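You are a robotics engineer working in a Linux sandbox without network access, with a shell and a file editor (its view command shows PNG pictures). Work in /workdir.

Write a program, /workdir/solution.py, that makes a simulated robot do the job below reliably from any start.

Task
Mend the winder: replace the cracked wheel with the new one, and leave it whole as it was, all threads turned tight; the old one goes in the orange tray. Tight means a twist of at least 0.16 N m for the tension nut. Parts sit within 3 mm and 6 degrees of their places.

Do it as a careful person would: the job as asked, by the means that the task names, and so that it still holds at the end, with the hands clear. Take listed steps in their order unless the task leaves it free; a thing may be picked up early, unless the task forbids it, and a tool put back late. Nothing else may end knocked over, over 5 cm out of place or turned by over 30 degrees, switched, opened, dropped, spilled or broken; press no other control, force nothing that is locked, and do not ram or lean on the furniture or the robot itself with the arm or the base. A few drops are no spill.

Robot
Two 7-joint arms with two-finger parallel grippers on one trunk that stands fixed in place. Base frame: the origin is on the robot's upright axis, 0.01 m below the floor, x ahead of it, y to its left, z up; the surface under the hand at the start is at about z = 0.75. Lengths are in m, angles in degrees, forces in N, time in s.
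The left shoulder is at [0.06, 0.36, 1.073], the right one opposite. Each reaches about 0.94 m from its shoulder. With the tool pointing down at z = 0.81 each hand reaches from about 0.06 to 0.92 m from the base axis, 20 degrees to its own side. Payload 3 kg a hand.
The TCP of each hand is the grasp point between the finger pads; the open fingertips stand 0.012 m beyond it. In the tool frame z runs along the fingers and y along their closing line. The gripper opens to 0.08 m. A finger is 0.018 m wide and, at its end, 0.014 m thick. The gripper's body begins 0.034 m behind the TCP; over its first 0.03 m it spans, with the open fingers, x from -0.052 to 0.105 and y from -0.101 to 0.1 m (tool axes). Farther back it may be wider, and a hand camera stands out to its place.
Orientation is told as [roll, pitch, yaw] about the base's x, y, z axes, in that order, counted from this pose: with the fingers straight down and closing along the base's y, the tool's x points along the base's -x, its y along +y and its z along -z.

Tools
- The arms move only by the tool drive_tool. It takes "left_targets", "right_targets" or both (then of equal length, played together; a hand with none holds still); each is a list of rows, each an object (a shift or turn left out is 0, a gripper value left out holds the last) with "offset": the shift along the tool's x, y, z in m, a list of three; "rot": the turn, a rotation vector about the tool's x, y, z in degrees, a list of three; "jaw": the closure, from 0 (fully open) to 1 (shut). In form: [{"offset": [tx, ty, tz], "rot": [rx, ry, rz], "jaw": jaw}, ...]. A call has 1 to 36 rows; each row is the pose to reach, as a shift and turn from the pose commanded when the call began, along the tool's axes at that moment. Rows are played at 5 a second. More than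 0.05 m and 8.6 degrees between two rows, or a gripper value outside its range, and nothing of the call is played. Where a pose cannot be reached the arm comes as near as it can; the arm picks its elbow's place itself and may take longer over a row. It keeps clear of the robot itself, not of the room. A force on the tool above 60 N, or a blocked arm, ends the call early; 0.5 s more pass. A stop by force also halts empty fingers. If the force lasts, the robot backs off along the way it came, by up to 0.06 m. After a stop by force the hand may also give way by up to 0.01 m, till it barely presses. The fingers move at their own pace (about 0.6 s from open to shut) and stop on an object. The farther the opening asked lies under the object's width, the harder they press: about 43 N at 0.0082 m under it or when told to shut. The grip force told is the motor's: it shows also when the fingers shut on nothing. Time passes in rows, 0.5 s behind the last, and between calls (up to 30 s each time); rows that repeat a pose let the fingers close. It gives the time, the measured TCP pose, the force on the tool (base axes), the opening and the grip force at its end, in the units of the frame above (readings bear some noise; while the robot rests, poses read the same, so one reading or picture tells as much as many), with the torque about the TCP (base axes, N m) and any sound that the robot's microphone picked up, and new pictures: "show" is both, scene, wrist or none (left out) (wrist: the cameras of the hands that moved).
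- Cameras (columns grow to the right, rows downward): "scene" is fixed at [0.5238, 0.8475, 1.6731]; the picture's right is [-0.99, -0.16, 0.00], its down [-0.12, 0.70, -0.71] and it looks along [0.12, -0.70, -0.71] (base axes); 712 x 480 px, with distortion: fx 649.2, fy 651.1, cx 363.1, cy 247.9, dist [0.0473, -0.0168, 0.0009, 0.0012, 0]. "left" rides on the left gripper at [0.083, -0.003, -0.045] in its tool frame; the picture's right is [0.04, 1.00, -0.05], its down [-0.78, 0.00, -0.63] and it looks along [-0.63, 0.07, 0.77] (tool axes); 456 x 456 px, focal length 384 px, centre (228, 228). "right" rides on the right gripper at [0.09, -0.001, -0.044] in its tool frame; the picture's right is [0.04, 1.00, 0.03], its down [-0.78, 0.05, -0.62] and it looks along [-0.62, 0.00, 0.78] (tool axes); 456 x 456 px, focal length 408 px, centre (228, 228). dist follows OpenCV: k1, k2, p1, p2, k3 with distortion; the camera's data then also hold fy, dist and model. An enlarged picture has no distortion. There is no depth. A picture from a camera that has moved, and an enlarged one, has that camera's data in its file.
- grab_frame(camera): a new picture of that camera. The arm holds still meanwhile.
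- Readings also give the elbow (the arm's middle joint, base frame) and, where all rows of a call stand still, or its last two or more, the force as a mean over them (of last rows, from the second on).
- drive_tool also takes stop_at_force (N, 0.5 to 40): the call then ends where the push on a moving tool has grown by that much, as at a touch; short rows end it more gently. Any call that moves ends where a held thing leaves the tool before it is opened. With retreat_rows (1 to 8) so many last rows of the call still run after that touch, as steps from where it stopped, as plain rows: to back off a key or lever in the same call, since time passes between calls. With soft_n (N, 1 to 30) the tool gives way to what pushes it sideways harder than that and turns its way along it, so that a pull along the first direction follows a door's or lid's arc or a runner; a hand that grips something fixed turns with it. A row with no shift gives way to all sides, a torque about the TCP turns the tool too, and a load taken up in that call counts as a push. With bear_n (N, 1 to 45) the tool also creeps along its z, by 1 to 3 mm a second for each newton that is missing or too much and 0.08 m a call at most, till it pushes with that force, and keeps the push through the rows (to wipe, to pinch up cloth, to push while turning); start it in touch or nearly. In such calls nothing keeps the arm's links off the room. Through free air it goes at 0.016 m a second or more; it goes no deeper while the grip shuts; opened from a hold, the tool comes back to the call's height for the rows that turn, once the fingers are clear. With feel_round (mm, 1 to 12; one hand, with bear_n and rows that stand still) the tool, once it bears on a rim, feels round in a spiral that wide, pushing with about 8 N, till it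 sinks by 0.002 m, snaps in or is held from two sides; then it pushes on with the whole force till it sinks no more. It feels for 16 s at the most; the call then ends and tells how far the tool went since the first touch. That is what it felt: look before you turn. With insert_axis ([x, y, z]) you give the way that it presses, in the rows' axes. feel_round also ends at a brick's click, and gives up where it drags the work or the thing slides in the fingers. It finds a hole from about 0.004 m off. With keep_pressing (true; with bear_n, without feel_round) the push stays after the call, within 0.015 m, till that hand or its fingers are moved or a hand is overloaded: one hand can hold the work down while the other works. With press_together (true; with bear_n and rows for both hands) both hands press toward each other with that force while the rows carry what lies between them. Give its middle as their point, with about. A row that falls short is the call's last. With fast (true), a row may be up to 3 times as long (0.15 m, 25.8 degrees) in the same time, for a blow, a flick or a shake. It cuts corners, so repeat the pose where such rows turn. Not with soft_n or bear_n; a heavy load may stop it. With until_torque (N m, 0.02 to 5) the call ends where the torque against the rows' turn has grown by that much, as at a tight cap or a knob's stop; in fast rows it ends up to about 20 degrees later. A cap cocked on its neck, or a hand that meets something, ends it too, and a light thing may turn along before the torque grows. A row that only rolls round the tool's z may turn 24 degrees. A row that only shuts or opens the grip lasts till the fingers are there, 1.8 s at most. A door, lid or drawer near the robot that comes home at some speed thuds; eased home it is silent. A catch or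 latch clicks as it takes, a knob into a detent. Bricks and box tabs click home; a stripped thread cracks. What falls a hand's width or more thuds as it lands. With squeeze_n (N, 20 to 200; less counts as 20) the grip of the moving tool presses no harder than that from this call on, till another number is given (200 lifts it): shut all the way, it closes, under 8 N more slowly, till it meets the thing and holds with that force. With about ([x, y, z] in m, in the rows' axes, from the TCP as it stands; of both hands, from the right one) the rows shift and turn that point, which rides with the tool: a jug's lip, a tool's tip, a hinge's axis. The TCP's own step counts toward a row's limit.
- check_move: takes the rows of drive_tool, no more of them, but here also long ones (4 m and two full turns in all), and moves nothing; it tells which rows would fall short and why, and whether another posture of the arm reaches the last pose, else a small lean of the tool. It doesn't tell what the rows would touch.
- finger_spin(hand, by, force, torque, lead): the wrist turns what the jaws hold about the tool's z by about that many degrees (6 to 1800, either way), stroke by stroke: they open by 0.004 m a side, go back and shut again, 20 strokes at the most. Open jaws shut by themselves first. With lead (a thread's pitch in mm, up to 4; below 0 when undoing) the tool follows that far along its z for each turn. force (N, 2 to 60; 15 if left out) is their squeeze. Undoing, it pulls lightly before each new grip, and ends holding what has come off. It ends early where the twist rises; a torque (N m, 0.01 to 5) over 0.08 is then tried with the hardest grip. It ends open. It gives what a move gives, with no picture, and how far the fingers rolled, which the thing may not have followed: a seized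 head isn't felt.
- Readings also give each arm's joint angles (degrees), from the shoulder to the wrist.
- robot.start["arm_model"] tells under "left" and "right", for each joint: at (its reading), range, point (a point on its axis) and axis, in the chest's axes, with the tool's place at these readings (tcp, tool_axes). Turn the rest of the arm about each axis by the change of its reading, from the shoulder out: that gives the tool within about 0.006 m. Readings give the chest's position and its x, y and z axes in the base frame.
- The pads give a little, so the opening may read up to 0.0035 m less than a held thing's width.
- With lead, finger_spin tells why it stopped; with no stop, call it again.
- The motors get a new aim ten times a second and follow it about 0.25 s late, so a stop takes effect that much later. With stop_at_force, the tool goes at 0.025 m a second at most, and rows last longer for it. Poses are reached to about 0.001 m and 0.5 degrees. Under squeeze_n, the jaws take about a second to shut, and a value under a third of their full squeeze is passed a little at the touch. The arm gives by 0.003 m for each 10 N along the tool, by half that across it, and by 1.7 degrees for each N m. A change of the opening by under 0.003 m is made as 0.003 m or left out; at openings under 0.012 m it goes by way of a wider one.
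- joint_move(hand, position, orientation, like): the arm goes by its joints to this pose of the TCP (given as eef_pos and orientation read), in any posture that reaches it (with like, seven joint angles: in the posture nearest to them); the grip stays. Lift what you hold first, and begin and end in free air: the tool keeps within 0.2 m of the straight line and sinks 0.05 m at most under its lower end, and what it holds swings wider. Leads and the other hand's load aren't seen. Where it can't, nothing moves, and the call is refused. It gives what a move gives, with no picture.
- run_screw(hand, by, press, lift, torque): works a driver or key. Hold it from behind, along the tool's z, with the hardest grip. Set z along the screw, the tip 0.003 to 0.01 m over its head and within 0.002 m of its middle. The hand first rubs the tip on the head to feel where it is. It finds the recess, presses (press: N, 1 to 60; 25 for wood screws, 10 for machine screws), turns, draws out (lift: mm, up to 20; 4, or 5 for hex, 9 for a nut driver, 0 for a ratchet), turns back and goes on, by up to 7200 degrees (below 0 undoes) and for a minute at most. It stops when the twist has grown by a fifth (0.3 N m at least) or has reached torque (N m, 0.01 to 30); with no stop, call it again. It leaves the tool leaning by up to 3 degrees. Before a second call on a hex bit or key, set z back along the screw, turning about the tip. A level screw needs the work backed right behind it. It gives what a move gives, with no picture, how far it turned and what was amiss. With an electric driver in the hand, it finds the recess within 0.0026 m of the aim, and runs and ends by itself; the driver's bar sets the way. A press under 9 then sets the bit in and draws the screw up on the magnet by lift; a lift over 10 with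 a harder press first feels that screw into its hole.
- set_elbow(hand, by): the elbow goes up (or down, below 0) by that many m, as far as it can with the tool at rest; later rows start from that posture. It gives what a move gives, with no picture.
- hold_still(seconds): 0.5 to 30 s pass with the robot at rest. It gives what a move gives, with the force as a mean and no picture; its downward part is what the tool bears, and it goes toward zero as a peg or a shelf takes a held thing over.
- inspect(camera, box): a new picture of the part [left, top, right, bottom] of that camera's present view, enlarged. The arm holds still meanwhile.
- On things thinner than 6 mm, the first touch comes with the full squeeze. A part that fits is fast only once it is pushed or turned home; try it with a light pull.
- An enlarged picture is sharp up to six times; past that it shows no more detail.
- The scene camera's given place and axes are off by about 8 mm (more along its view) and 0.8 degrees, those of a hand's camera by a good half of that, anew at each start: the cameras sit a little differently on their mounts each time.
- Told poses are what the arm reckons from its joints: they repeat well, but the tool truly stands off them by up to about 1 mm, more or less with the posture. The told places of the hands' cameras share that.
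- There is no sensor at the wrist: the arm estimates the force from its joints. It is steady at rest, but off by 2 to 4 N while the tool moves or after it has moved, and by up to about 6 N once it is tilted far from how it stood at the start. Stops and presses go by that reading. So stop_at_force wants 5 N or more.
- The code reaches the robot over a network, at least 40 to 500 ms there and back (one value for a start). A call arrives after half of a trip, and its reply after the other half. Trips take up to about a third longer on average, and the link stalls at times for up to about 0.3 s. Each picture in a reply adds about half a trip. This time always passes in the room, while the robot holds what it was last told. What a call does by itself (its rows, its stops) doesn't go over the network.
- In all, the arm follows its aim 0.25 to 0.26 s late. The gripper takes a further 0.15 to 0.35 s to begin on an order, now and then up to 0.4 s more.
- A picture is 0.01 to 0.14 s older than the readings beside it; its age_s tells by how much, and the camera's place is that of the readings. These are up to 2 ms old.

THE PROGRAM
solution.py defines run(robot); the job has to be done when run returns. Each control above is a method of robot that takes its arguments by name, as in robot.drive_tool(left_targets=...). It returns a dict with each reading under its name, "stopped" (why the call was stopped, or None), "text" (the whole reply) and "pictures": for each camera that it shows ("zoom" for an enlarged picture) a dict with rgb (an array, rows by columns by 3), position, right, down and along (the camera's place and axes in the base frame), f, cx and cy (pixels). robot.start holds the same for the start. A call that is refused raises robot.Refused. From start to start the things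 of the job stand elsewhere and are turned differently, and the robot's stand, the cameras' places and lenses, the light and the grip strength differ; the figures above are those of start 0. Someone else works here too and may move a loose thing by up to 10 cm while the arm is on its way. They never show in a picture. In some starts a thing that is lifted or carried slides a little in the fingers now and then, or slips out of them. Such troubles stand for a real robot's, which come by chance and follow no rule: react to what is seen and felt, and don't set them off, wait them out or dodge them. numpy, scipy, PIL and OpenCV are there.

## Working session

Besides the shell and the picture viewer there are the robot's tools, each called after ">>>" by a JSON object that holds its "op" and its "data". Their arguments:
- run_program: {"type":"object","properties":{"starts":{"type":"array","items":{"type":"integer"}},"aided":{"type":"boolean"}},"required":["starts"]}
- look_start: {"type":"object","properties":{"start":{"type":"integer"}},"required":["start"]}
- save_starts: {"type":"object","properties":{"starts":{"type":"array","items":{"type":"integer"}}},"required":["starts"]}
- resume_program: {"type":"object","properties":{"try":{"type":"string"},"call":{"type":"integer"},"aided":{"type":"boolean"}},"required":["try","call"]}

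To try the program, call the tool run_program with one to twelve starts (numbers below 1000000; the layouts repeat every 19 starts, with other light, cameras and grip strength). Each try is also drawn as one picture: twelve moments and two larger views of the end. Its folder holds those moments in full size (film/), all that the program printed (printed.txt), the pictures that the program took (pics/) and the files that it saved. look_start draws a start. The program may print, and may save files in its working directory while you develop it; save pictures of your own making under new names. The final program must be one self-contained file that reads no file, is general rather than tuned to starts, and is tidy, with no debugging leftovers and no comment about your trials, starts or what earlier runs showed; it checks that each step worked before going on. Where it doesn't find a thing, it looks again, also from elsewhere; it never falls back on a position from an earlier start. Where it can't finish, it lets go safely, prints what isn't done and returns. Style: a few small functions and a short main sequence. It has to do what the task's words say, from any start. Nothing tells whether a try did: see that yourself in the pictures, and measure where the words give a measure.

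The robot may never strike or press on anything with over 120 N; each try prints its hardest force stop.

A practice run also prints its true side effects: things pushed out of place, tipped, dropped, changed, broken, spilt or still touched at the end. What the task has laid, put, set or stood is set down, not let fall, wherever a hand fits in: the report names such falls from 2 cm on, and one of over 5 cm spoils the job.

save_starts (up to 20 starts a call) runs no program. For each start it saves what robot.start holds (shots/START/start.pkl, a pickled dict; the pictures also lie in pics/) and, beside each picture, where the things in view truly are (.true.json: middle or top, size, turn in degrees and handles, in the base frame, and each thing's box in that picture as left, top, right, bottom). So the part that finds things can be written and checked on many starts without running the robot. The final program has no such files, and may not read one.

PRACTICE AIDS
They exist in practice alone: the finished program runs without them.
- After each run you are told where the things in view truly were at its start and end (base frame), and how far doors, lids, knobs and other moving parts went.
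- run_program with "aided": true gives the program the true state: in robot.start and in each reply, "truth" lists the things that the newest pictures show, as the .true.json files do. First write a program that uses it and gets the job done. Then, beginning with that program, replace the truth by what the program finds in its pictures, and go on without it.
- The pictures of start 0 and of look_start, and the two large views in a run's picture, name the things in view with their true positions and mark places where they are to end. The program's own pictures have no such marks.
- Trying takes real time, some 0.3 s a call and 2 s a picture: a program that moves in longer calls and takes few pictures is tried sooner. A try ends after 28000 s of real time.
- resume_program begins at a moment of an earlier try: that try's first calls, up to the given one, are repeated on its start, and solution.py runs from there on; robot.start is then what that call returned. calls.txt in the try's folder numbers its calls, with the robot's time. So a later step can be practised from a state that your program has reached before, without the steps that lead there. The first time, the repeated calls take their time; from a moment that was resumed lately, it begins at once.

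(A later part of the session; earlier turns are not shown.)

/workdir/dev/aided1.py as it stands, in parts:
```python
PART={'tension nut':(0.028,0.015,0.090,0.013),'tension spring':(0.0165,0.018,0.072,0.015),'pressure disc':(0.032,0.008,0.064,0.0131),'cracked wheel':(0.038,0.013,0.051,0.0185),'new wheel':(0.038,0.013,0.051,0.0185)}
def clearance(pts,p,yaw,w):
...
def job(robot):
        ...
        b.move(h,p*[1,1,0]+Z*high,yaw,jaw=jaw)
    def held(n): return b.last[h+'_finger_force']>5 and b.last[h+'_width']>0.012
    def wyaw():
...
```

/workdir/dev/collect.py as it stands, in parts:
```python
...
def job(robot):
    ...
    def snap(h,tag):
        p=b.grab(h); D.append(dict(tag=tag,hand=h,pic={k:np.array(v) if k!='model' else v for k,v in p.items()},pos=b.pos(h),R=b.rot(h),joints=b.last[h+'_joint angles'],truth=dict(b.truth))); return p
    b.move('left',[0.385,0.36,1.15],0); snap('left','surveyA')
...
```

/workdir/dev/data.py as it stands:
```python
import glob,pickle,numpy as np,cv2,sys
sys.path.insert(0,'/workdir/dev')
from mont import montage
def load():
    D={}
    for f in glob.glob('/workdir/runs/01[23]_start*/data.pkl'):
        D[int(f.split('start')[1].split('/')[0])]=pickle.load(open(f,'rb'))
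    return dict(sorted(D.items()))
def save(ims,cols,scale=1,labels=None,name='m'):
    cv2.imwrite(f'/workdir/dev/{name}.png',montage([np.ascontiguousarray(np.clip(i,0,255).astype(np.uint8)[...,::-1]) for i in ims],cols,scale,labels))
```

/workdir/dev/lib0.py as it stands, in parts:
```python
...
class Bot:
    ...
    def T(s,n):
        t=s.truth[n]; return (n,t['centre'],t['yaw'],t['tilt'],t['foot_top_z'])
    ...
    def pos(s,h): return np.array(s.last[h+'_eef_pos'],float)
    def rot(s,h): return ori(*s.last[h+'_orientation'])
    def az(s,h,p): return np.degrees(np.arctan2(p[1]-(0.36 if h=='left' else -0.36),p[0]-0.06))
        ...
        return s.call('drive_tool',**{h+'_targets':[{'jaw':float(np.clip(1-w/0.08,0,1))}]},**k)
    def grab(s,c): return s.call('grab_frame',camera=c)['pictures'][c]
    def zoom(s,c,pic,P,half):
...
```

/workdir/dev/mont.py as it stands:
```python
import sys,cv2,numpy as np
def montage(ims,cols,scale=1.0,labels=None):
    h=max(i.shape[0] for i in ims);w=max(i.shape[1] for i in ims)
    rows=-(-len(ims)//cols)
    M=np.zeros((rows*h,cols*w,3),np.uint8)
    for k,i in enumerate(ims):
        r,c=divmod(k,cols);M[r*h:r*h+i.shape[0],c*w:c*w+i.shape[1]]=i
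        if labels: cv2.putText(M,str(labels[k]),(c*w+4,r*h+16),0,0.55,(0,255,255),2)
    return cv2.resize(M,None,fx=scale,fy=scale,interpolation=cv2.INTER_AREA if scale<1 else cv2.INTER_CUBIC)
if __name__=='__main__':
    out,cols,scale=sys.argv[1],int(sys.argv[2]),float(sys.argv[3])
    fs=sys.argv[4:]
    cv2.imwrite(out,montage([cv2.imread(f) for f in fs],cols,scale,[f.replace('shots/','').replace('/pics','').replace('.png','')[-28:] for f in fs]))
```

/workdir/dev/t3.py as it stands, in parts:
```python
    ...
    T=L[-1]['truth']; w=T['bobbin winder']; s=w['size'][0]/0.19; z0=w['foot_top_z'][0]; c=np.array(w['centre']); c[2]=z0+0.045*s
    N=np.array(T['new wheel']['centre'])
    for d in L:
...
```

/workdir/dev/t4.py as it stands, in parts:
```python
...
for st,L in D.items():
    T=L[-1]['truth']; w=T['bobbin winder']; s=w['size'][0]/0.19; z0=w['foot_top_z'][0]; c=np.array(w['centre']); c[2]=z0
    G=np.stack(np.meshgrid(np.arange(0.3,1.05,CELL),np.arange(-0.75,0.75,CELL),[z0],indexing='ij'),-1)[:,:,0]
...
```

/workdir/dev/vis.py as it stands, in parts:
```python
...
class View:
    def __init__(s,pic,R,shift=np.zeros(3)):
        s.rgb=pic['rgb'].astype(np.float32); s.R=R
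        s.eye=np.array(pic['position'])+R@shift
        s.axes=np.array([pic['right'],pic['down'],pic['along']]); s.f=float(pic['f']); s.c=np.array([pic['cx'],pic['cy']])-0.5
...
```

View /workdir/dev/m.png

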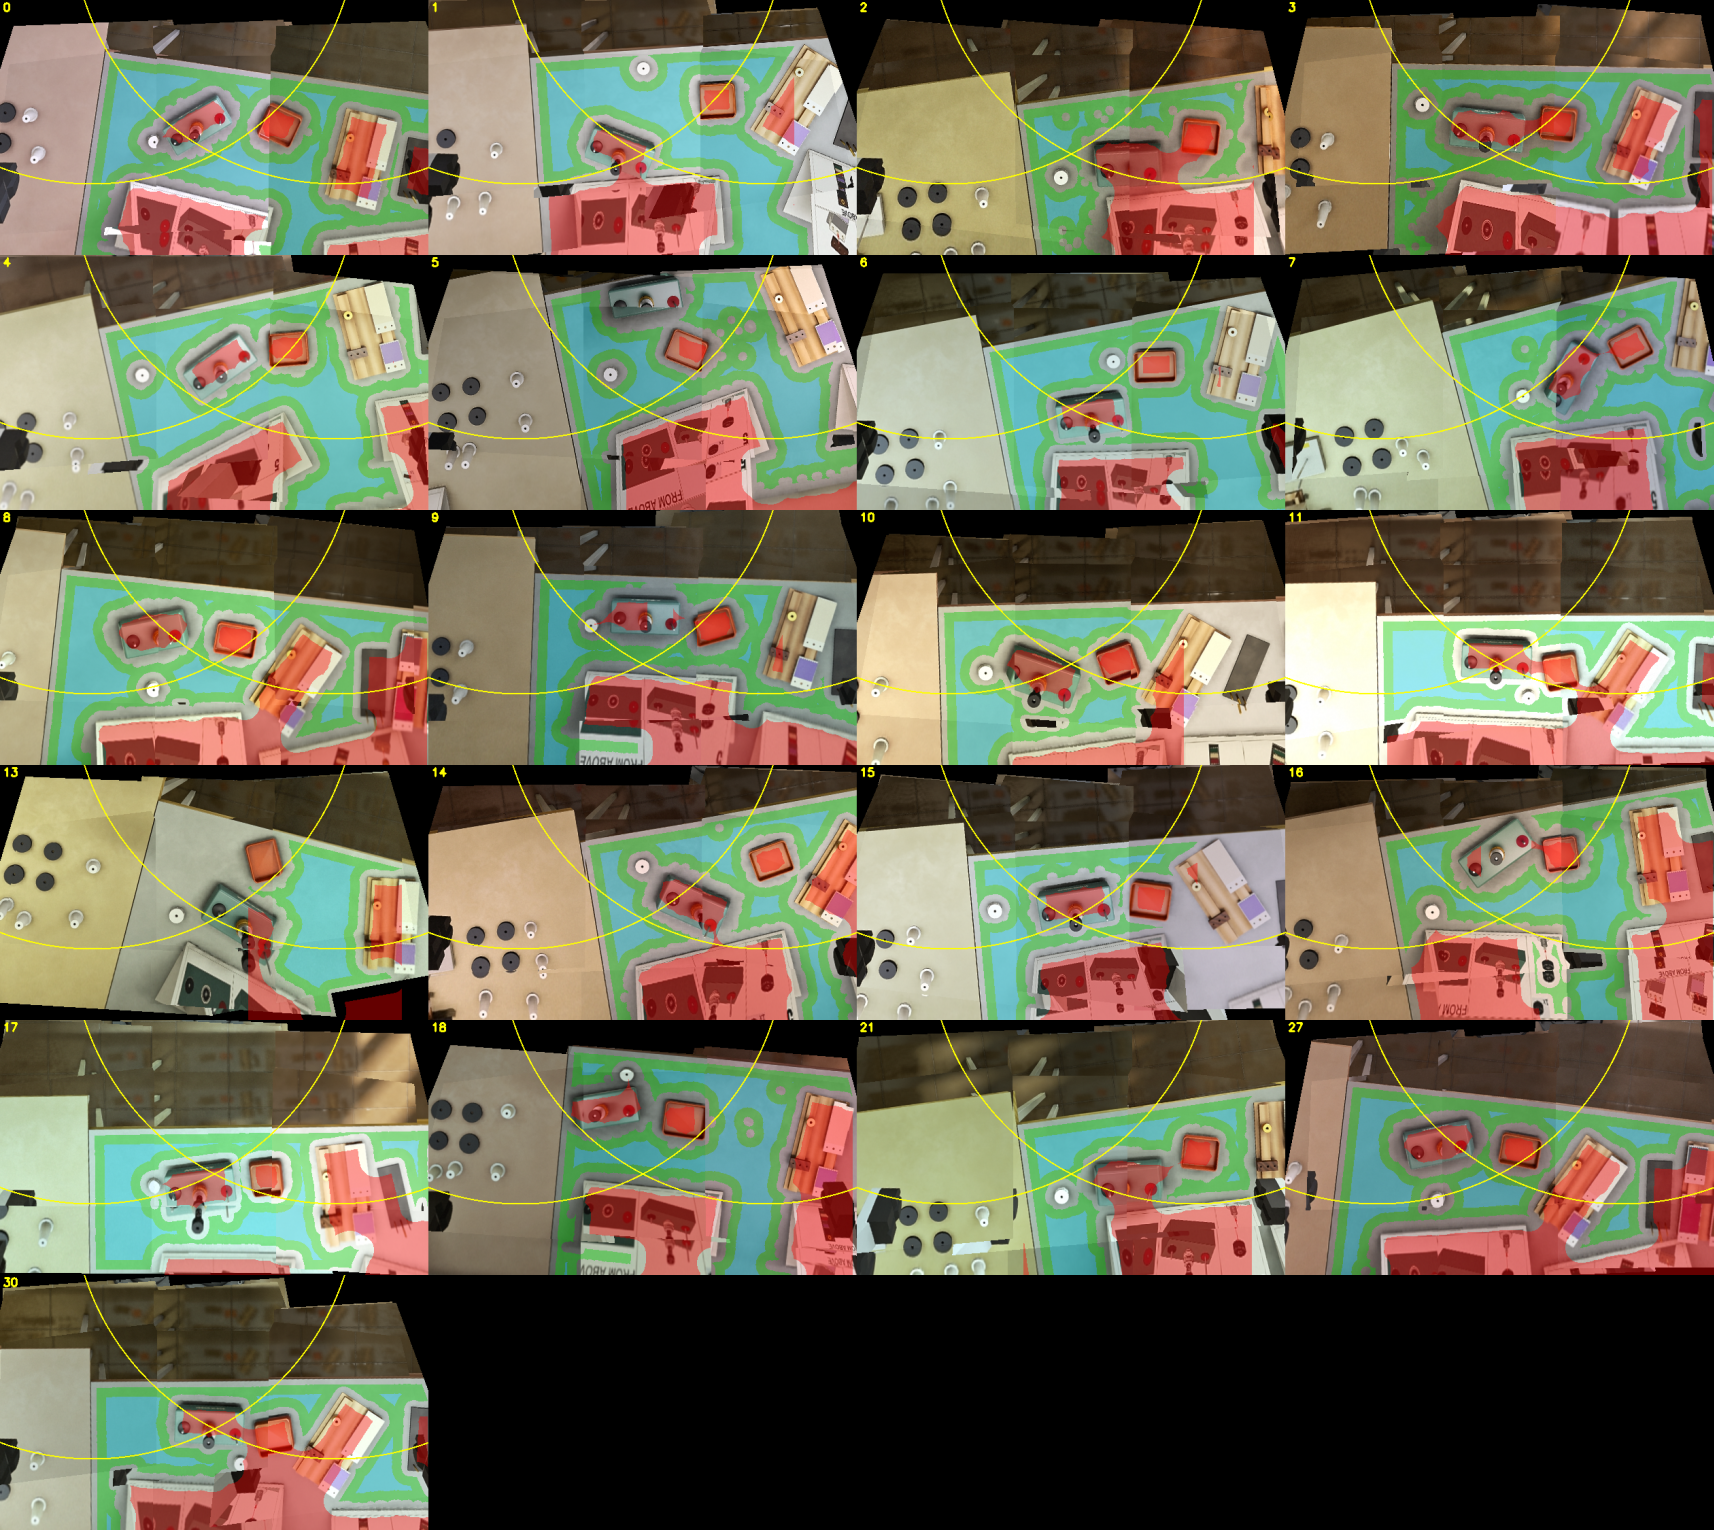

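```bash
cd /workdir; cat > dev/main.py <<'EOF'
"""Mend the bobbin winder: swap its cracked wheel for the new one.

The nut, spring and disc come off the spindle and wait on free table, the cracked wheel goes
into the tray, and the stack is rebuilt on the new wheel. Things are found with the hand
cameras; heights and seats are checked by touch. Lengths are in m and angles in degrees.
"""
from collections import namedtuple
from dataclasses import dataclass

import cv2
import numpy as np
from scipy import ndimage
from scipy.optimize import least_squares
from scipy.signal import fftconvolve
from scipy.spatial.transform import Rotation

UP = np.array([0.0, 0.0, 1.0])
ROUGH_TABLE = 0.745     # only serves the first pictures, until the table is touched
FINGERTIP = 0.0123      # beyond the TCP
HOVER = 0.145           # the TCP travels this high over the table

# The winder at nominal size; heights count from the table.
DECK, SPINDLE_TIP = 0.045, 0.100
FELT_RADIUS, PLATE_RADIUS, FELT_TO_PLATE, SPINDLE_AHEAD = 0.0162, 0.0175, 0.1386, 0.006
TRAY_FLOOR, TRAY_RIM = 0.004, 0.025

Circle = namedtuple("Circle", "place radius score colour plain")
Box = namedtuple("Box", "place yaw size")
Grip = namedtuple("Grip", "margin yaw pitch")


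@dataclass
class Part:
    name: str
    colour: str
    radius: float
    height: float
    seat: float                 # of its underside on the spindle
    hold: float                 # of the TCP over its underside
    place: np.ndarray = None    # middle of its underside; None on the spindle


def make_parts(scale):
    """Nut, spring, disc, cracked wheel and new wheel at the winder's measured size."""
    rows = [("tension nut", "dark", 0.014, 0.015, 0.090, 0.013),
            ("tension spring", "dark", 0.00825, 0.018, 0.072, 0.015),
            ("pressure disc", "light", 0.016, 0.008, 0.064, 0.012),
            ("cracked wheel", "yellow", 0.019, 0.013, 0.051, 0.0185),
            ("new wheel", "light", 0.019, 0.013, 0.051, 0.0185)]
    return [Part(name, colour, radius * scale, height * scale, seat * scale,
                 max(hold * scale, FINGERTIP + 0.0015))
            for name, colour, radius, height, seat, hold in rows]


class Failed(Exception):
    """A step that could not be done."""


# ---------------------------------------------------------------- geometry

def heading(yaw):
    angle = np.radians(yaw)
    return np.stack([np.cos(angle), np.sin(angle), 0 * angle], -1)


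def bearing(vector):
    return np.degrees(np.arctan2(vector[1], vector[0]))


def at_height(point, z):
    return np.array([point[0], point[1], z])


def apart(a, b):
    """Level distance between points."""
    return np.linalg.norm((a - b)[..., :2], axis=-1)


def grid(xs, ys, z):
    return np.stack(np.meshgrid(xs, ys, [z], indexing="ij"), -1)[:, :, 0]


def outside(box, points):
    """Level distance of points from a box's outline, negative within it."""
    local = (points - box.place) @ heading(box.yaw + np.array([0, 90])).T
    return (abs(local) - box.size / 2).max(-1)


def tool_axes(angles):
    """The tool's axes as columns, for [roll, pitch, yaw]."""
    return Rotation.from_euler("xyz", angles, degrees=True).as_matrix() * [-1, 1, -1]


# ---------------------------------------------------------------- seeing

class View:
    """A hand camera's picture, and where it was taken from."""

    def __init__(self, picture, shift):
        self.rgb = np.float32(picture["rgb"])
        self.eye = np.array(picture["position"]) + shift
        self.axes = np.array([picture["right"], picture["down"], picture["along"]])
        self.focal, self.middle = picture["f"], np.array([picture["cx"], picture["cy"]]) - 0.5

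    def colours(self, points):
        """The colours at a 2-D array of points, and which of them are in the picture."""
        local = (points - self.eye) @ self.axes.T
        pixels = np.float32(self.middle + self.focal * local[..., :2] / local[..., 2:].clip(0.01))
        seen = ((pixels >= 0) & (pixels <= len(self.rgb) - 1)).all(-1)
        return cv2.remap(self.rgb, pixels, None, cv2.INTER_LINEAR, None, cv2.BORDER_REPLICATE), seen

    def plan(self, z):
        """The level z as seen from straight above: points, their spacing, colours, in view."""
        drop = self.eye[2] - z
        steps = np.linspace(-1, 1, 400) * (0.07 + 0.65 * drop)
        points = self.eye - self.axes[2] * drop / self.axes[2, 2] + grid(steps, steps, 0)
        return (points, steps[1] - steps[0], *self.colours(points))


def edges(rgb):
    """Squared gradients as complex numbers, so that both senses of an edge count alike."""
    dx, dy = (ndimage.gaussian_filter(np.sqrt(rgb), (1, 1, 0), order)
              for order in ((1, 0, 0), (0, 1, 0)))
    return ((dx + 1j * dy) ** 2).mean(-1)


def measure_circle(view, place, radius, score):
    """Fit a roughly known circle to its rim and tell how its face looks."""
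    rays, radii = heading(np.arange(0, 360, 5)), radius * np.linspace(0.88, 1.12, 49)
    rim = np.sqrt(view.colours(place + rays[:, None] * radii[:, None])[0])
    step = np.linalg.norm(ndimage.gaussian_filter1d(rim, 4, axis=1, order=1), axis=2)
    dx, dy, radius = least_squares(lambda x: ((rays + UP) @ x - radii[step.argmax(1)]) / 0.0002,
                                   [0, 0, radius], loss="cauchy", x_scale=0.001).x
    place = place + [dx, dy, 0]
    rings = view.colours(place + rays * radius * np.array([0.45, 0.6, 0.75, 1.5])[:, None, None])[0]
    red, green, blue = np.median(rings[:3], (0, 1))
    colour = ("red" if red > 1.7 * green else "yellow" if red > 1.5 * blue + 15 else
              "dark" if green < 0.65 * np.percentile(rings[3].max(-1), 75) else "light")
    return Circle(place, radius, score, colour, np.mean(abs(rings[:3, :, 1] - green) < 0.1 * green))


def find_circles(view, z, radius, slack):
    """Level circles at height z, within the share `slack` of that radius."""
    points, cell, rgb, seen = view.plan(z)
    field = edges(rgb)
    field *= seen / (abs(field) + 0.005)
    half = int(1.3 * radius / cell) + 1
    offsets = np.arange(-half, half + 1)[:, None] + 1j * np.arange(-half, half + 1)
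    radii, scores = radius * np.arange(1 - slack, 1.01 + slack, 0.03), []
    for ring in np.exp(-(abs(offsets) - radii[:, None, None] / cell) ** 2):
        kernel = ring * np.exp(-2j * np.angle(offsets)) / ring.sum()
        scores.append(fftconvolve(field, kernel, "same").real)
    best, which = np.max(scores, 0), np.argmax(scores, 0)
    peaks = (best == ndimage.maximum_filter(best, half)) & (best > 0.55)
    return [measure_circle(view, *peak) for peak in zip(points[peaks], radii[which[peaks]], best[peaks])]


def find_patches(mask, seen, cell, least, most):
    """The connected patches of a plan's mask that have such an area and are wholly in view."""
    labels, _ = ndimage.label(mask & seen)
    areas = np.bincount(labels.ravel()) * cell ** 2
    patches = [labels == k for k in np.flatnonzero((areas > least) & (areas < most)) if k]
    return [patch for patch in patches if seen[ndimage.binary_dilation(patch)].all()]


def find_winder(view, table, scale=1.03, slack=0.17):
    """The winder, known by the red felt and the black plate on either side of its spindle."""
    circles = find_circles(view, table + DECK * scale, 0.0168 * scale, slack + 0.04)
    found = []
    for felt in (c for c in circles if c.colour == "red"):
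        for plate in (c for c in circles if c.colour == "dark"):
            size = apart(felt.place, plate.place) / FELT_TO_PLATE
            sizes = np.array([felt.radius / FELT_RADIUS, plate.radius / PLATE_RADIUS])
            if abs(size / scale - 1) < slack and np.allclose(sizes, size, rtol=0.08):
                yaw = bearing(felt.place - plate.place) - 90
                axis = (felt.place + plate.place) / 2 - SPINDLE_AHEAD * size * heading(yaw)
                found.append(Box(axis, yaw, size * np.array([0.09, 0.19])))
    return found


def find_tray(view, table):
    """The tray: an orange rectangle about as large as a palm."""
    points, cell, rgb, seen = view.plan(table + TRAY_RIM / 2)
    orange = (rgb[..., 0] > 1.5 * rgb[..., 1]) & (rgb[..., 0] > 0.4 * np.median(rgb[seen]))
    found = []
    for patch in find_patches(orange, seen, cell, 0.002, 0.025):
        outline = cv2.convexHull(np.float32(points[patch][:, :2]))
        middle, size, yaw = cv2.minAreaRect(outline)
        if 0.075 < min(size) and max(size) < 0.17 and cv2.contourArea(outline) > 0.85 * np.prod(size):
            place = at_height(middle, table + TRAY_FLOOR)
            slant = heading(yaw + np.array([0, 90])) @ (place - view.eye) / (view.eye[2] - table)
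            found.append(Box(place, yaw, size - TRAY_RIM * abs(slant)))
    return found


def find_spring(view, part, support):
    """The spring: a dark patch of its size."""
    points, cell, rgb, seen = view.plan(support + part.height / 2)
    grey = rgb.max(-1)
    dark = grey < 0.55 * ndimage.grey_closing(grey, int(0.045 / cell))
    dark = ndimage.binary_fill_holes(ndimage.grey_closing(dark, int(0.003 / cell) + 1))
    found = []
    for patch in find_patches(dark, seen, cell, 0.00012, 0.0007):
        middle, size, _ = cv2.minAreaRect(np.float32(points[patch][:, :2]))
        if 1.6 * part.radius < min(size) < 2.8 * part.radius and max(size) < 5 * part.radius:
            found.append(Circle(at_height(middle, support + part.height), part.radius, 1, "dark", 0))
    return found


def find_part(view, part, support):
    """The part's top, supposing that it rests at the height `support`."""
    if part.name == "tension spring":
        return find_spring(view, part, support)
    return [c for c in find_circles(view, support + part.height, part.radius, 0.06)
            if c.colour == part.colour and abs(c.radius / part.radius - 1) < 0.085
            and (c.colour != "light" or c.plain > 0.8)]


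# ---------------------------------------------------------------- the hands

class Hand:
    """One arm with its gripper and camera."""

    def __init__(self, robot, name):
        self.robot, self.name, self.reply = robot, name, robot.start
        self.side = 1 if name == "left" else -1
        self.shoulder = np.array([0.06, 0.36 * self.side, 1.073])
        self.rest = np.array([0.385, 0.48 * self.side, 1.12])
        self.camera_error = np.zeros(3)

    def read(self, key):
        return np.array(self.reply[f"{self.name}_{key}"], float)

    @property
    def tcp(self):
        return self.read("eef_pos")

    @property
    def angles(self):
        """Roll, pitch and yaw, the yaw counted on through the wrist's whole travel."""
        roll, pitch, yaw = self.read("orientation")
        wrist = bearing(self.tcp - self.shoulder) + self.side * self.read("joint angles")[6]
        return np.array([roll, pitch, yaw + 360 * round((wrist - yaw) / 360)])

    def middle_yaw(self, point):
        """The yaw at this point from which the wrist can turn 150 degrees either way."""
        return bearing(point - self.shoulder) - 45 * self.side

    def spare_reach(self, point, along=-UP):
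        return 0.797 - np.linalg.norm(point - 0.2 * along - self.shoulder, axis=-1)

    def holds(self, part):
        return self.read("finger_force") > 5 and -0.004 < self.read("width") - 2 * part.radius < 0.003

    def drive(self, rows, **options):
        """Play rows; returns why they were stopped, or None."""
        self.reply = self.robot.drive_tool(**{f"{self.name}_targets": rows}, **options)
        return self.reply["stopped"]

    def jaws(self, width, squeeze=30):
        self.drive([{"jaw": float(1 - width / 0.08)}], squeeze_n=squeeze)

    def move(self, point, yaw=None, pitch=0, step=0.04, **options):
        """Go straight to a pose, by `step` a row; returns why it was stopped, or None."""
        start, axes = self.angles, tool_axes(self.angles)
        turn = np.array([0, pitch, start[2] if yaw is None else yaw]) - start
        shift = (point - self.tcp) @ axes
        count = int(max(np.linalg.norm(shift) / step, np.linalg.norm(turn) / 8)) + 1
        rows = [{"offset": (shift * share).tolist(),
                 "rot": Rotation.from_matrix(axes.T @ tool_axes(start + turn * share))
                                .as_rotvec(degrees=True).tolist()}
                for share in np.minimum(np.arange(1, count + 2) / count, 1)]
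        stopped = self.drive(rows[:36], **options)
        return stopped if stopped or count <= 36 else self.move(point, yaw, pitch, step, **options)

    def feel(self, point, pitch=0, step=0.003, force=6):
        """Go slowly toward a point and stop at a touch."""
        return self.move(point, None, pitch, step, stop_at_force=force)

    def travel(self, point, yaw, pitch=0):
        """Move through free air, as near to the point as the arm reaches."""
        out = point - at_height(self.shoulder, point[2])
        point = point + out / np.linalg.norm(out) * min(
            self.spare_reach(point, tool_axes([0, pitch, yaw])[:, 2]) + 0.003, 0)
        yaw = self.middle_yaw(point) + np.clip((yaw - self.middle_yaw(point) + 180) % 360 - 180, -150, 150)
        for _ in range(2):
            stopped = self.move(point, yaw, pitch)
            if not stopped or "left the tool" in stopped:
                return stopped
        raise Failed(f"the {self.name} arm is held up: {stopped}")

    def look(self):
        picture = self.robot.grab_frame(camera=self.name)["pictures"][self.name]
        return View(picture, tool_axes(self.angles) @ self.camera_error)


def hand_clearance(obstacles, tcp, axes, opening):
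    """How far fingers, body and camera keep from the obstacles, for each set of tool axes."""
    near = obstacles[apart(obstacles, tcp) < 0.16] - tcp
    x, y, z = np.moveaxis(near @ axes, -1, 0)
    blocks = [(-0.010, 0.010, opening / 2 + 0.017, FINGERTIP),
              (-0.045, 0.035, 0.101, -0.034),
              (0, 0.110, 0.025, -0.030)]
    gaps = [np.max([x0 - x, x - x1, abs(y) - half_width, z - front], 0)
            for x0, x1, half_width, front in blocks]
    return np.min(gaps, (0, 2), initial=1)


# ---------------------------------------------------------------- the bench

class Bench:
    """What is known of the table and the things on it, and the ways to look at them."""

    def __init__(self, robot):
        self.hands = [Hand(robot, "left"), Hand(robot, "right")]
        self.table, self.scale = ROUGH_TABLE, 1.0
        self.main = self.winder = self.tray = None
        self.parts = []
        self.cells = self.room = self.clutter = None

    def rise(self, hand):
        if hand.tcp[2] < self.table + HOVER - 0.01:
            return hand.move(at_height(hand.tcp, self.table + HOVER), pitch=hand.angles[1], step=0.025)

    def withdraw(self, hand):
        if apart(hand.tcp, hand.rest) > 0.01:
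            self.rise(hand)
            hand.travel(hand.rest, 0)

    def hover(self, hand, point, yaw, pitch=0, height=HOVER):
        """Bring a hand over a point, with the other one out of the way."""
        self.withdraw(self.hands[hand is self.hands[0]])
        return self.rise(hand) or hand.travel(at_height(point, self.table + height), yaw, pitch)

    def survey(self, height=0.375, hands=None):
        """Views of all the table within reach."""
        for hand in hands or self.hands:
            for x, ys in ((0.385, (0.4, 0.2, 0.0)), (0.58, (0.0, 0.2, 0.4))):
                for y in ys:
                    self.hover(hand, (x, y * hand.side), 0, height=height)
                    yield hand.look()

    def views_of(self, hand, point):
        """The present view, then views from round the point, then of the whole table."""
        yield hand.look()
        yaw = hand.angles[2]
        for turn, height in ((0, 0.26), (90, 0.22), (-90, 0.22), (180, 0.26)):
            self.hover(hand, point, yaw + turn, height=height)
            yield hand.look()
        yield from self.survey(0.32, sorted(self.hands, key=lambda other: other is not hand))

    def search(self, hand, name, find, point):
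        """What `find` sees nearest to the point where the thing was last."""
        for view in self.views_of(hand, point):
            found = find(view)
            if found:
                return min(found, key=lambda thing: apart(thing.place, point))
        raise Failed(f"the {name} is not to be seen")

    def see_part(self, view, part):
        """Sightings of a loose part on the table, in the tray or on the winder's deck."""
        found = []
        for level in (0, TRAY_FLOOR, DECK * self.scale):
            found += [c for c in find_part(view, part, self.table + level) if self.level_at(c.place) == level]
        return found

    def level_at(self, point):
        if outside(self.winder, point) < 0:
            return DECK * self.scale
        return TRAY_FLOOR if outside(self.tray, point) < 0 else 0

    def spindle_yaw(self):
        """The hand works along the winder, with its camera on the robot's side."""
        return (self.winder.yaw + 90) % 180 - 90

    def spindle(self, height):
        return at_height(self.winder.place, self.table + height)

    def sight_winder(self):
        """Look at the winder until it is where it was last seen."""
        for _ in range(6):
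            last, yaw = self.winder.place, self.spindle_yaw()
            if self.hover(self.main, last - 0.03 * heading(yaw), yaw, height=0.205):
                return
            self.winder = self.search(self.main, "winder",
                                      lambda view: find_winder(view, self.table, self.scale, 0.05), last)
            if apart(self.winder.place, last) < 0.002:
                return
        raise Failed("the winder does not stand still")

    def sight_tray(self, hand):
        """Look at the tray until it is where it was last seen."""
        for _ in range(6):
            last = self.tray.place
            yaw = bearing(last - hand.shoulder)
            if self.hover(hand, last - 0.04 * heading(yaw), yaw, height=0.18):
                return
            self.tray = self.search(hand, "tray", lambda view: find_tray(view, self.table), last)
            if apart(self.tray.place, last) < 0.005:
                return
        raise Failed("the tray does not stand still")

    def map_table(self, views, new_wheel):
        """Find the bare table; whatever else is behind it is taken to rise as a leaflet does."""
        cell = 0.002
        cells = grid(np.arange(0.3, 1.05, cell), np.arange(-0.75, 0.75, cell), self.table)
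        nearest, plain = np.full(cells.shape[:2], np.inf), np.zeros(cells.shape[:2], bool)
        for view in views:
            rgb, seen = view.colours(cells)
            detail = np.linalg.norm(ndimage.gaussian_laplace(np.sqrt(rgb), 1.2, axes=(0, 1)), axis=2)
            marks, _ = ndimage.label(detail > max(0.1, 3.5 * np.median(detail[seen])), np.ones((3, 3)))
            marked = (marks > 0) & (np.bincount(marks.ravel())[marks] > 12)
            use = seen & (apart(cells, view.eye) < nearest)
            nearest[use] = apart(cells, view.eye)[use]
            plain[use] = (~marked & (rgb.mean(-1) > 0.35 * np.percentile(view.rgb, 90)))[use]
        room = ndimage.distance_transform_edt(plain) * cell
        fields, _ = ndimage.label(room > 0.014)
        level = (fields > 0) & (np.bincount(fields.ravel())[fields] * cell ** 2 > 0.012)
        known = ((outside(self.winder, cells) < 0.035) | (outside(self.tray, cells) < 0.035)
                 | (apart(cells, new_wheel) < 0.045))
        contact = np.bincount(fields[level & known], minlength=fields.max() + 1)
        bare = contact[fields] > 0.25 * contact.max()
        depth = ndimage.distance_transform_edt(~level & ~ndimage.binary_erosion(known, iterations=7)) * cell - 0.014
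        raised = (depth > 0) & (depth < 0.1) & np.maximum.accumulate(bare, 0)
        self.cells, self.room = cells[::4, ::4], (room * bare)[::4, ::4]
        self.clutter = (cells + UP * (0.01 + 1.4 * depth[..., None]))[::4, ::4][raised[::4, ::4]]

    def obstacles(self, but):
        """Points on top of everything that stands on the table, but for one part."""
        winder, scale, circle = self.winder, self.scale, heading(np.arange(0, 360, 30))
        points = [self.clutter,
                  self.cells[outside(winder, self.cells) < 0.003] + UP * DECK * scale,
                  self.cells[abs(outside(self.tray, self.cells)) < 0.004] + UP * TRAY_RIM]
        for side, top in ((-0.5, 0.075), (0, SPINDLE_TIP), (0.5, 0.095)):
            foot = self.spindle(0) + side * FELT_TO_PLATE * scale * heading(winder.yaw + 90)
            points += [foot + 0.007 * circle + UP * z * scale for z in np.linspace(0.06, top, 4)]
        for part in self.parts:
            if part is not but:
                foot = self.spindle(part.seat) if part.place is None else part.place
                points.append(foot + part.radius * circle + UP * part.height)
        return np.vstack(points)

    def best_grip(self, hand, part, place, pitches, obstacles):
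        """The hand's pose with the most room and reach at a part in this place; upright if it can be."""
        tcp, ahead = place + UP * part.hold, bearing(place - hand.shoulder)
        poses = np.array([(0, pitch, hand.middle_yaw(place) + turn)
                          for pitch in pitches for turn in range(-150, 151, 15)])
        axes = tool_axes(poses)
        above = obstacles[obstacles[:, 2] > place[2] + 0.002]
        margin = np.minimum(hand_clearance(above, tcp, axes, 2 * part.radius + 0.012),
                            hand.spare_reach(tcp, axes[:, :, 2])).clip(max=0.015)
        margin -= 0.012 * (poses[:, 1] != pitches[0])
        best = np.argmax(margin - 1e-5 * abs(poses[:, 2] - ahead) - 3e-5 * abs(poses[:, 1]))
        return Grip(margin[best], poses[best, 2], poses[best, 1])

    def free_spot(self, part, hand, pitch, taker):
        """Bare table near the winder where `hand` can set the part down and `taker` pick it up."""
        room = np.min([self.room, outside(self.winder, self.cells), outside(self.tray, self.cells)]
                      + [apart(self.cells, other.place) - other.radius for other in self.parts
                         if other is not part and other.place is not None], 0)
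        usable = ((room > part.radius + 0.005) & (taker.spare_reach(self.cells) > 0)
                  & (hand.spare_reach(self.cells) > -0.004 * abs(pitch)))
        spots, obstacles = self.cells[usable], self.obstacles(part)
        appeal = room[usable].clip(max=0.06) - 0.06 * apart(spots, self.winder.place)
        best = (-np.inf, None, None)
        for k in np.argsort(-appeal):
            if appeal[k] + 3 * 0.015 < best[0] + 0.003:
                break
            grip = self.best_grip(hand, part, spots[k], [pitch], obstacles)
            margin = min(grip.margin, self.best_grip(taker, part, spots[k], [0], obstacles).margin)
            if margin > -0.003 and appeal[k] + 3 * margin > best[0]:
                best = (appeal[k] + 3 * margin, spots[k], grip)
        if best[1] is None:
            raise Failed(f"there is no room to set down the {part.name}")
        return best[1:]


# ---------------------------------------------------------------- getting to know the bench

def triangulate(bench, hand, name, find, point, yaw, height):
    """Look at one thing from several sides. Solves for its place and for the level part of the
    camera's mounting error; also returns each sighting with the camera's place."""
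    rows, values, sightings = [0.05 * np.eye(2, 5, 3)], [np.zeros(2)], []
    for turn, back in ((45, 0.03), (0, 0.08), (0, 0.01), (-45, 0.03), (-135, 0.02), (-180, 0.01)):
        facing = yaw + turn * hand.side
        bench.hover(hand, point - back * heading(facing), facing, height=height)
        view = hand.look()
        for thing in [t for t in find(view) if apart(t.place, point) < 0.035][:1]:
            ray = (thing.place - view.eye) / np.linalg.norm(thing.place - view.eye)
            across = np.eye(3) - np.outer(ray, ray)
            rows.append(across @ np.hstack([np.eye(3), -tool_axes(hand.angles)[:, :2]]))
            values.append(across @ view.eye)
            sightings.append((thing, view.eye))
    rows, values = np.vstack(rows), np.hstack(values)
    solution = np.linalg.lstsq(rows, values, rcond=None)[0]
    if len(sightings) < 4 or abs(rows @ solution - values).max() > 0.002:
        return None
    return solution[:3], solution[3:], sightings


def nearest_sighting(bench, views, name, find):
    """What `find` sees from closest by; the table is looked over again if it sees nothing."""
    for height in (None, 0.44, 0.32):
        views += bench.survey(height) if height else []
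        found = [(apart(thing.place, view.eye), thing) for view in views for thing in find(view)]
        if found:
            return min(found, key=lambda pair: pair[0])[1]
    raise Failed(f"the {name} is not to be seen")
EOF
cat > dev/t5.py <<'EOF'
from data import *
from main import *
import json,re,sys
ims=[];lab=[]
def px(v,p):
    q=(p-v.eye)@v.axes.T; return tuple((v.middle+v.focal*q[:2]/q[2]).round().astype(int).tolist())
for run in sorted(glob.glob('../runs/010_*')):
    st=int(run.split('start')[1]); T={}
    for c in['scene','left','right']: T.update({t['name']:t for t in json.load(open(f'../shots/{st}/pics/000_{c}.true.json'))['things'] if 'centre' in t})
    w=T['bobbin winder']; s=w['size'][0]/0.19; z0=w['foot_top_z'][0]; W=Box(np.array(w['centre']),w['yaw']+90,s*np.array([0.09,0.19]))
    parts=make_parts(s); k=0
    for f in sorted(glob.glob(run+'/pics/*t.json'))[::-1]:
        pic=json.load(open(f)); pic['rgb']=cv2.imread(f[:-4]+'png')[...,::-1]; v=View(pic,0)
        if not 0.16<v.eye[2]-z0<0.21 or apart(v.eye,W.place)<0.1: continue
        im=v.rgb.copy(); n=0
        for p,col in zip(parts,[(255,0,0),(0,255,0),(0,0,255),(255,0,255),(0,160,160)]):
            for c in find_part(v,p,z0):
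                if outside(W,c.place)<0: continue
                n+=1; cv2.polylines(im,[np.array([px(v,q) for q in c.place+c.radius*heading(np.arange(0,360,10))])],True,col,1)
                q=px(v,c.place); cv2.putText(im,'%s %.2f %.2f %.1f'%(p.name.split()[1][:3],c.score,c.radius/p.radius,c.plain),(q[0]-80,q[1]+55),0,0.6,col,2)
        k+=1
        if k in(1,2,4): ims.append(im); lab.append(f'{st} {f[-14:-5]}')
save(ims,7,0.54,lab)
EOF
cd dev; time python t5.py
```

```text
real	0m50.955s
user	0m46.184s
sys	0m5.407s
```

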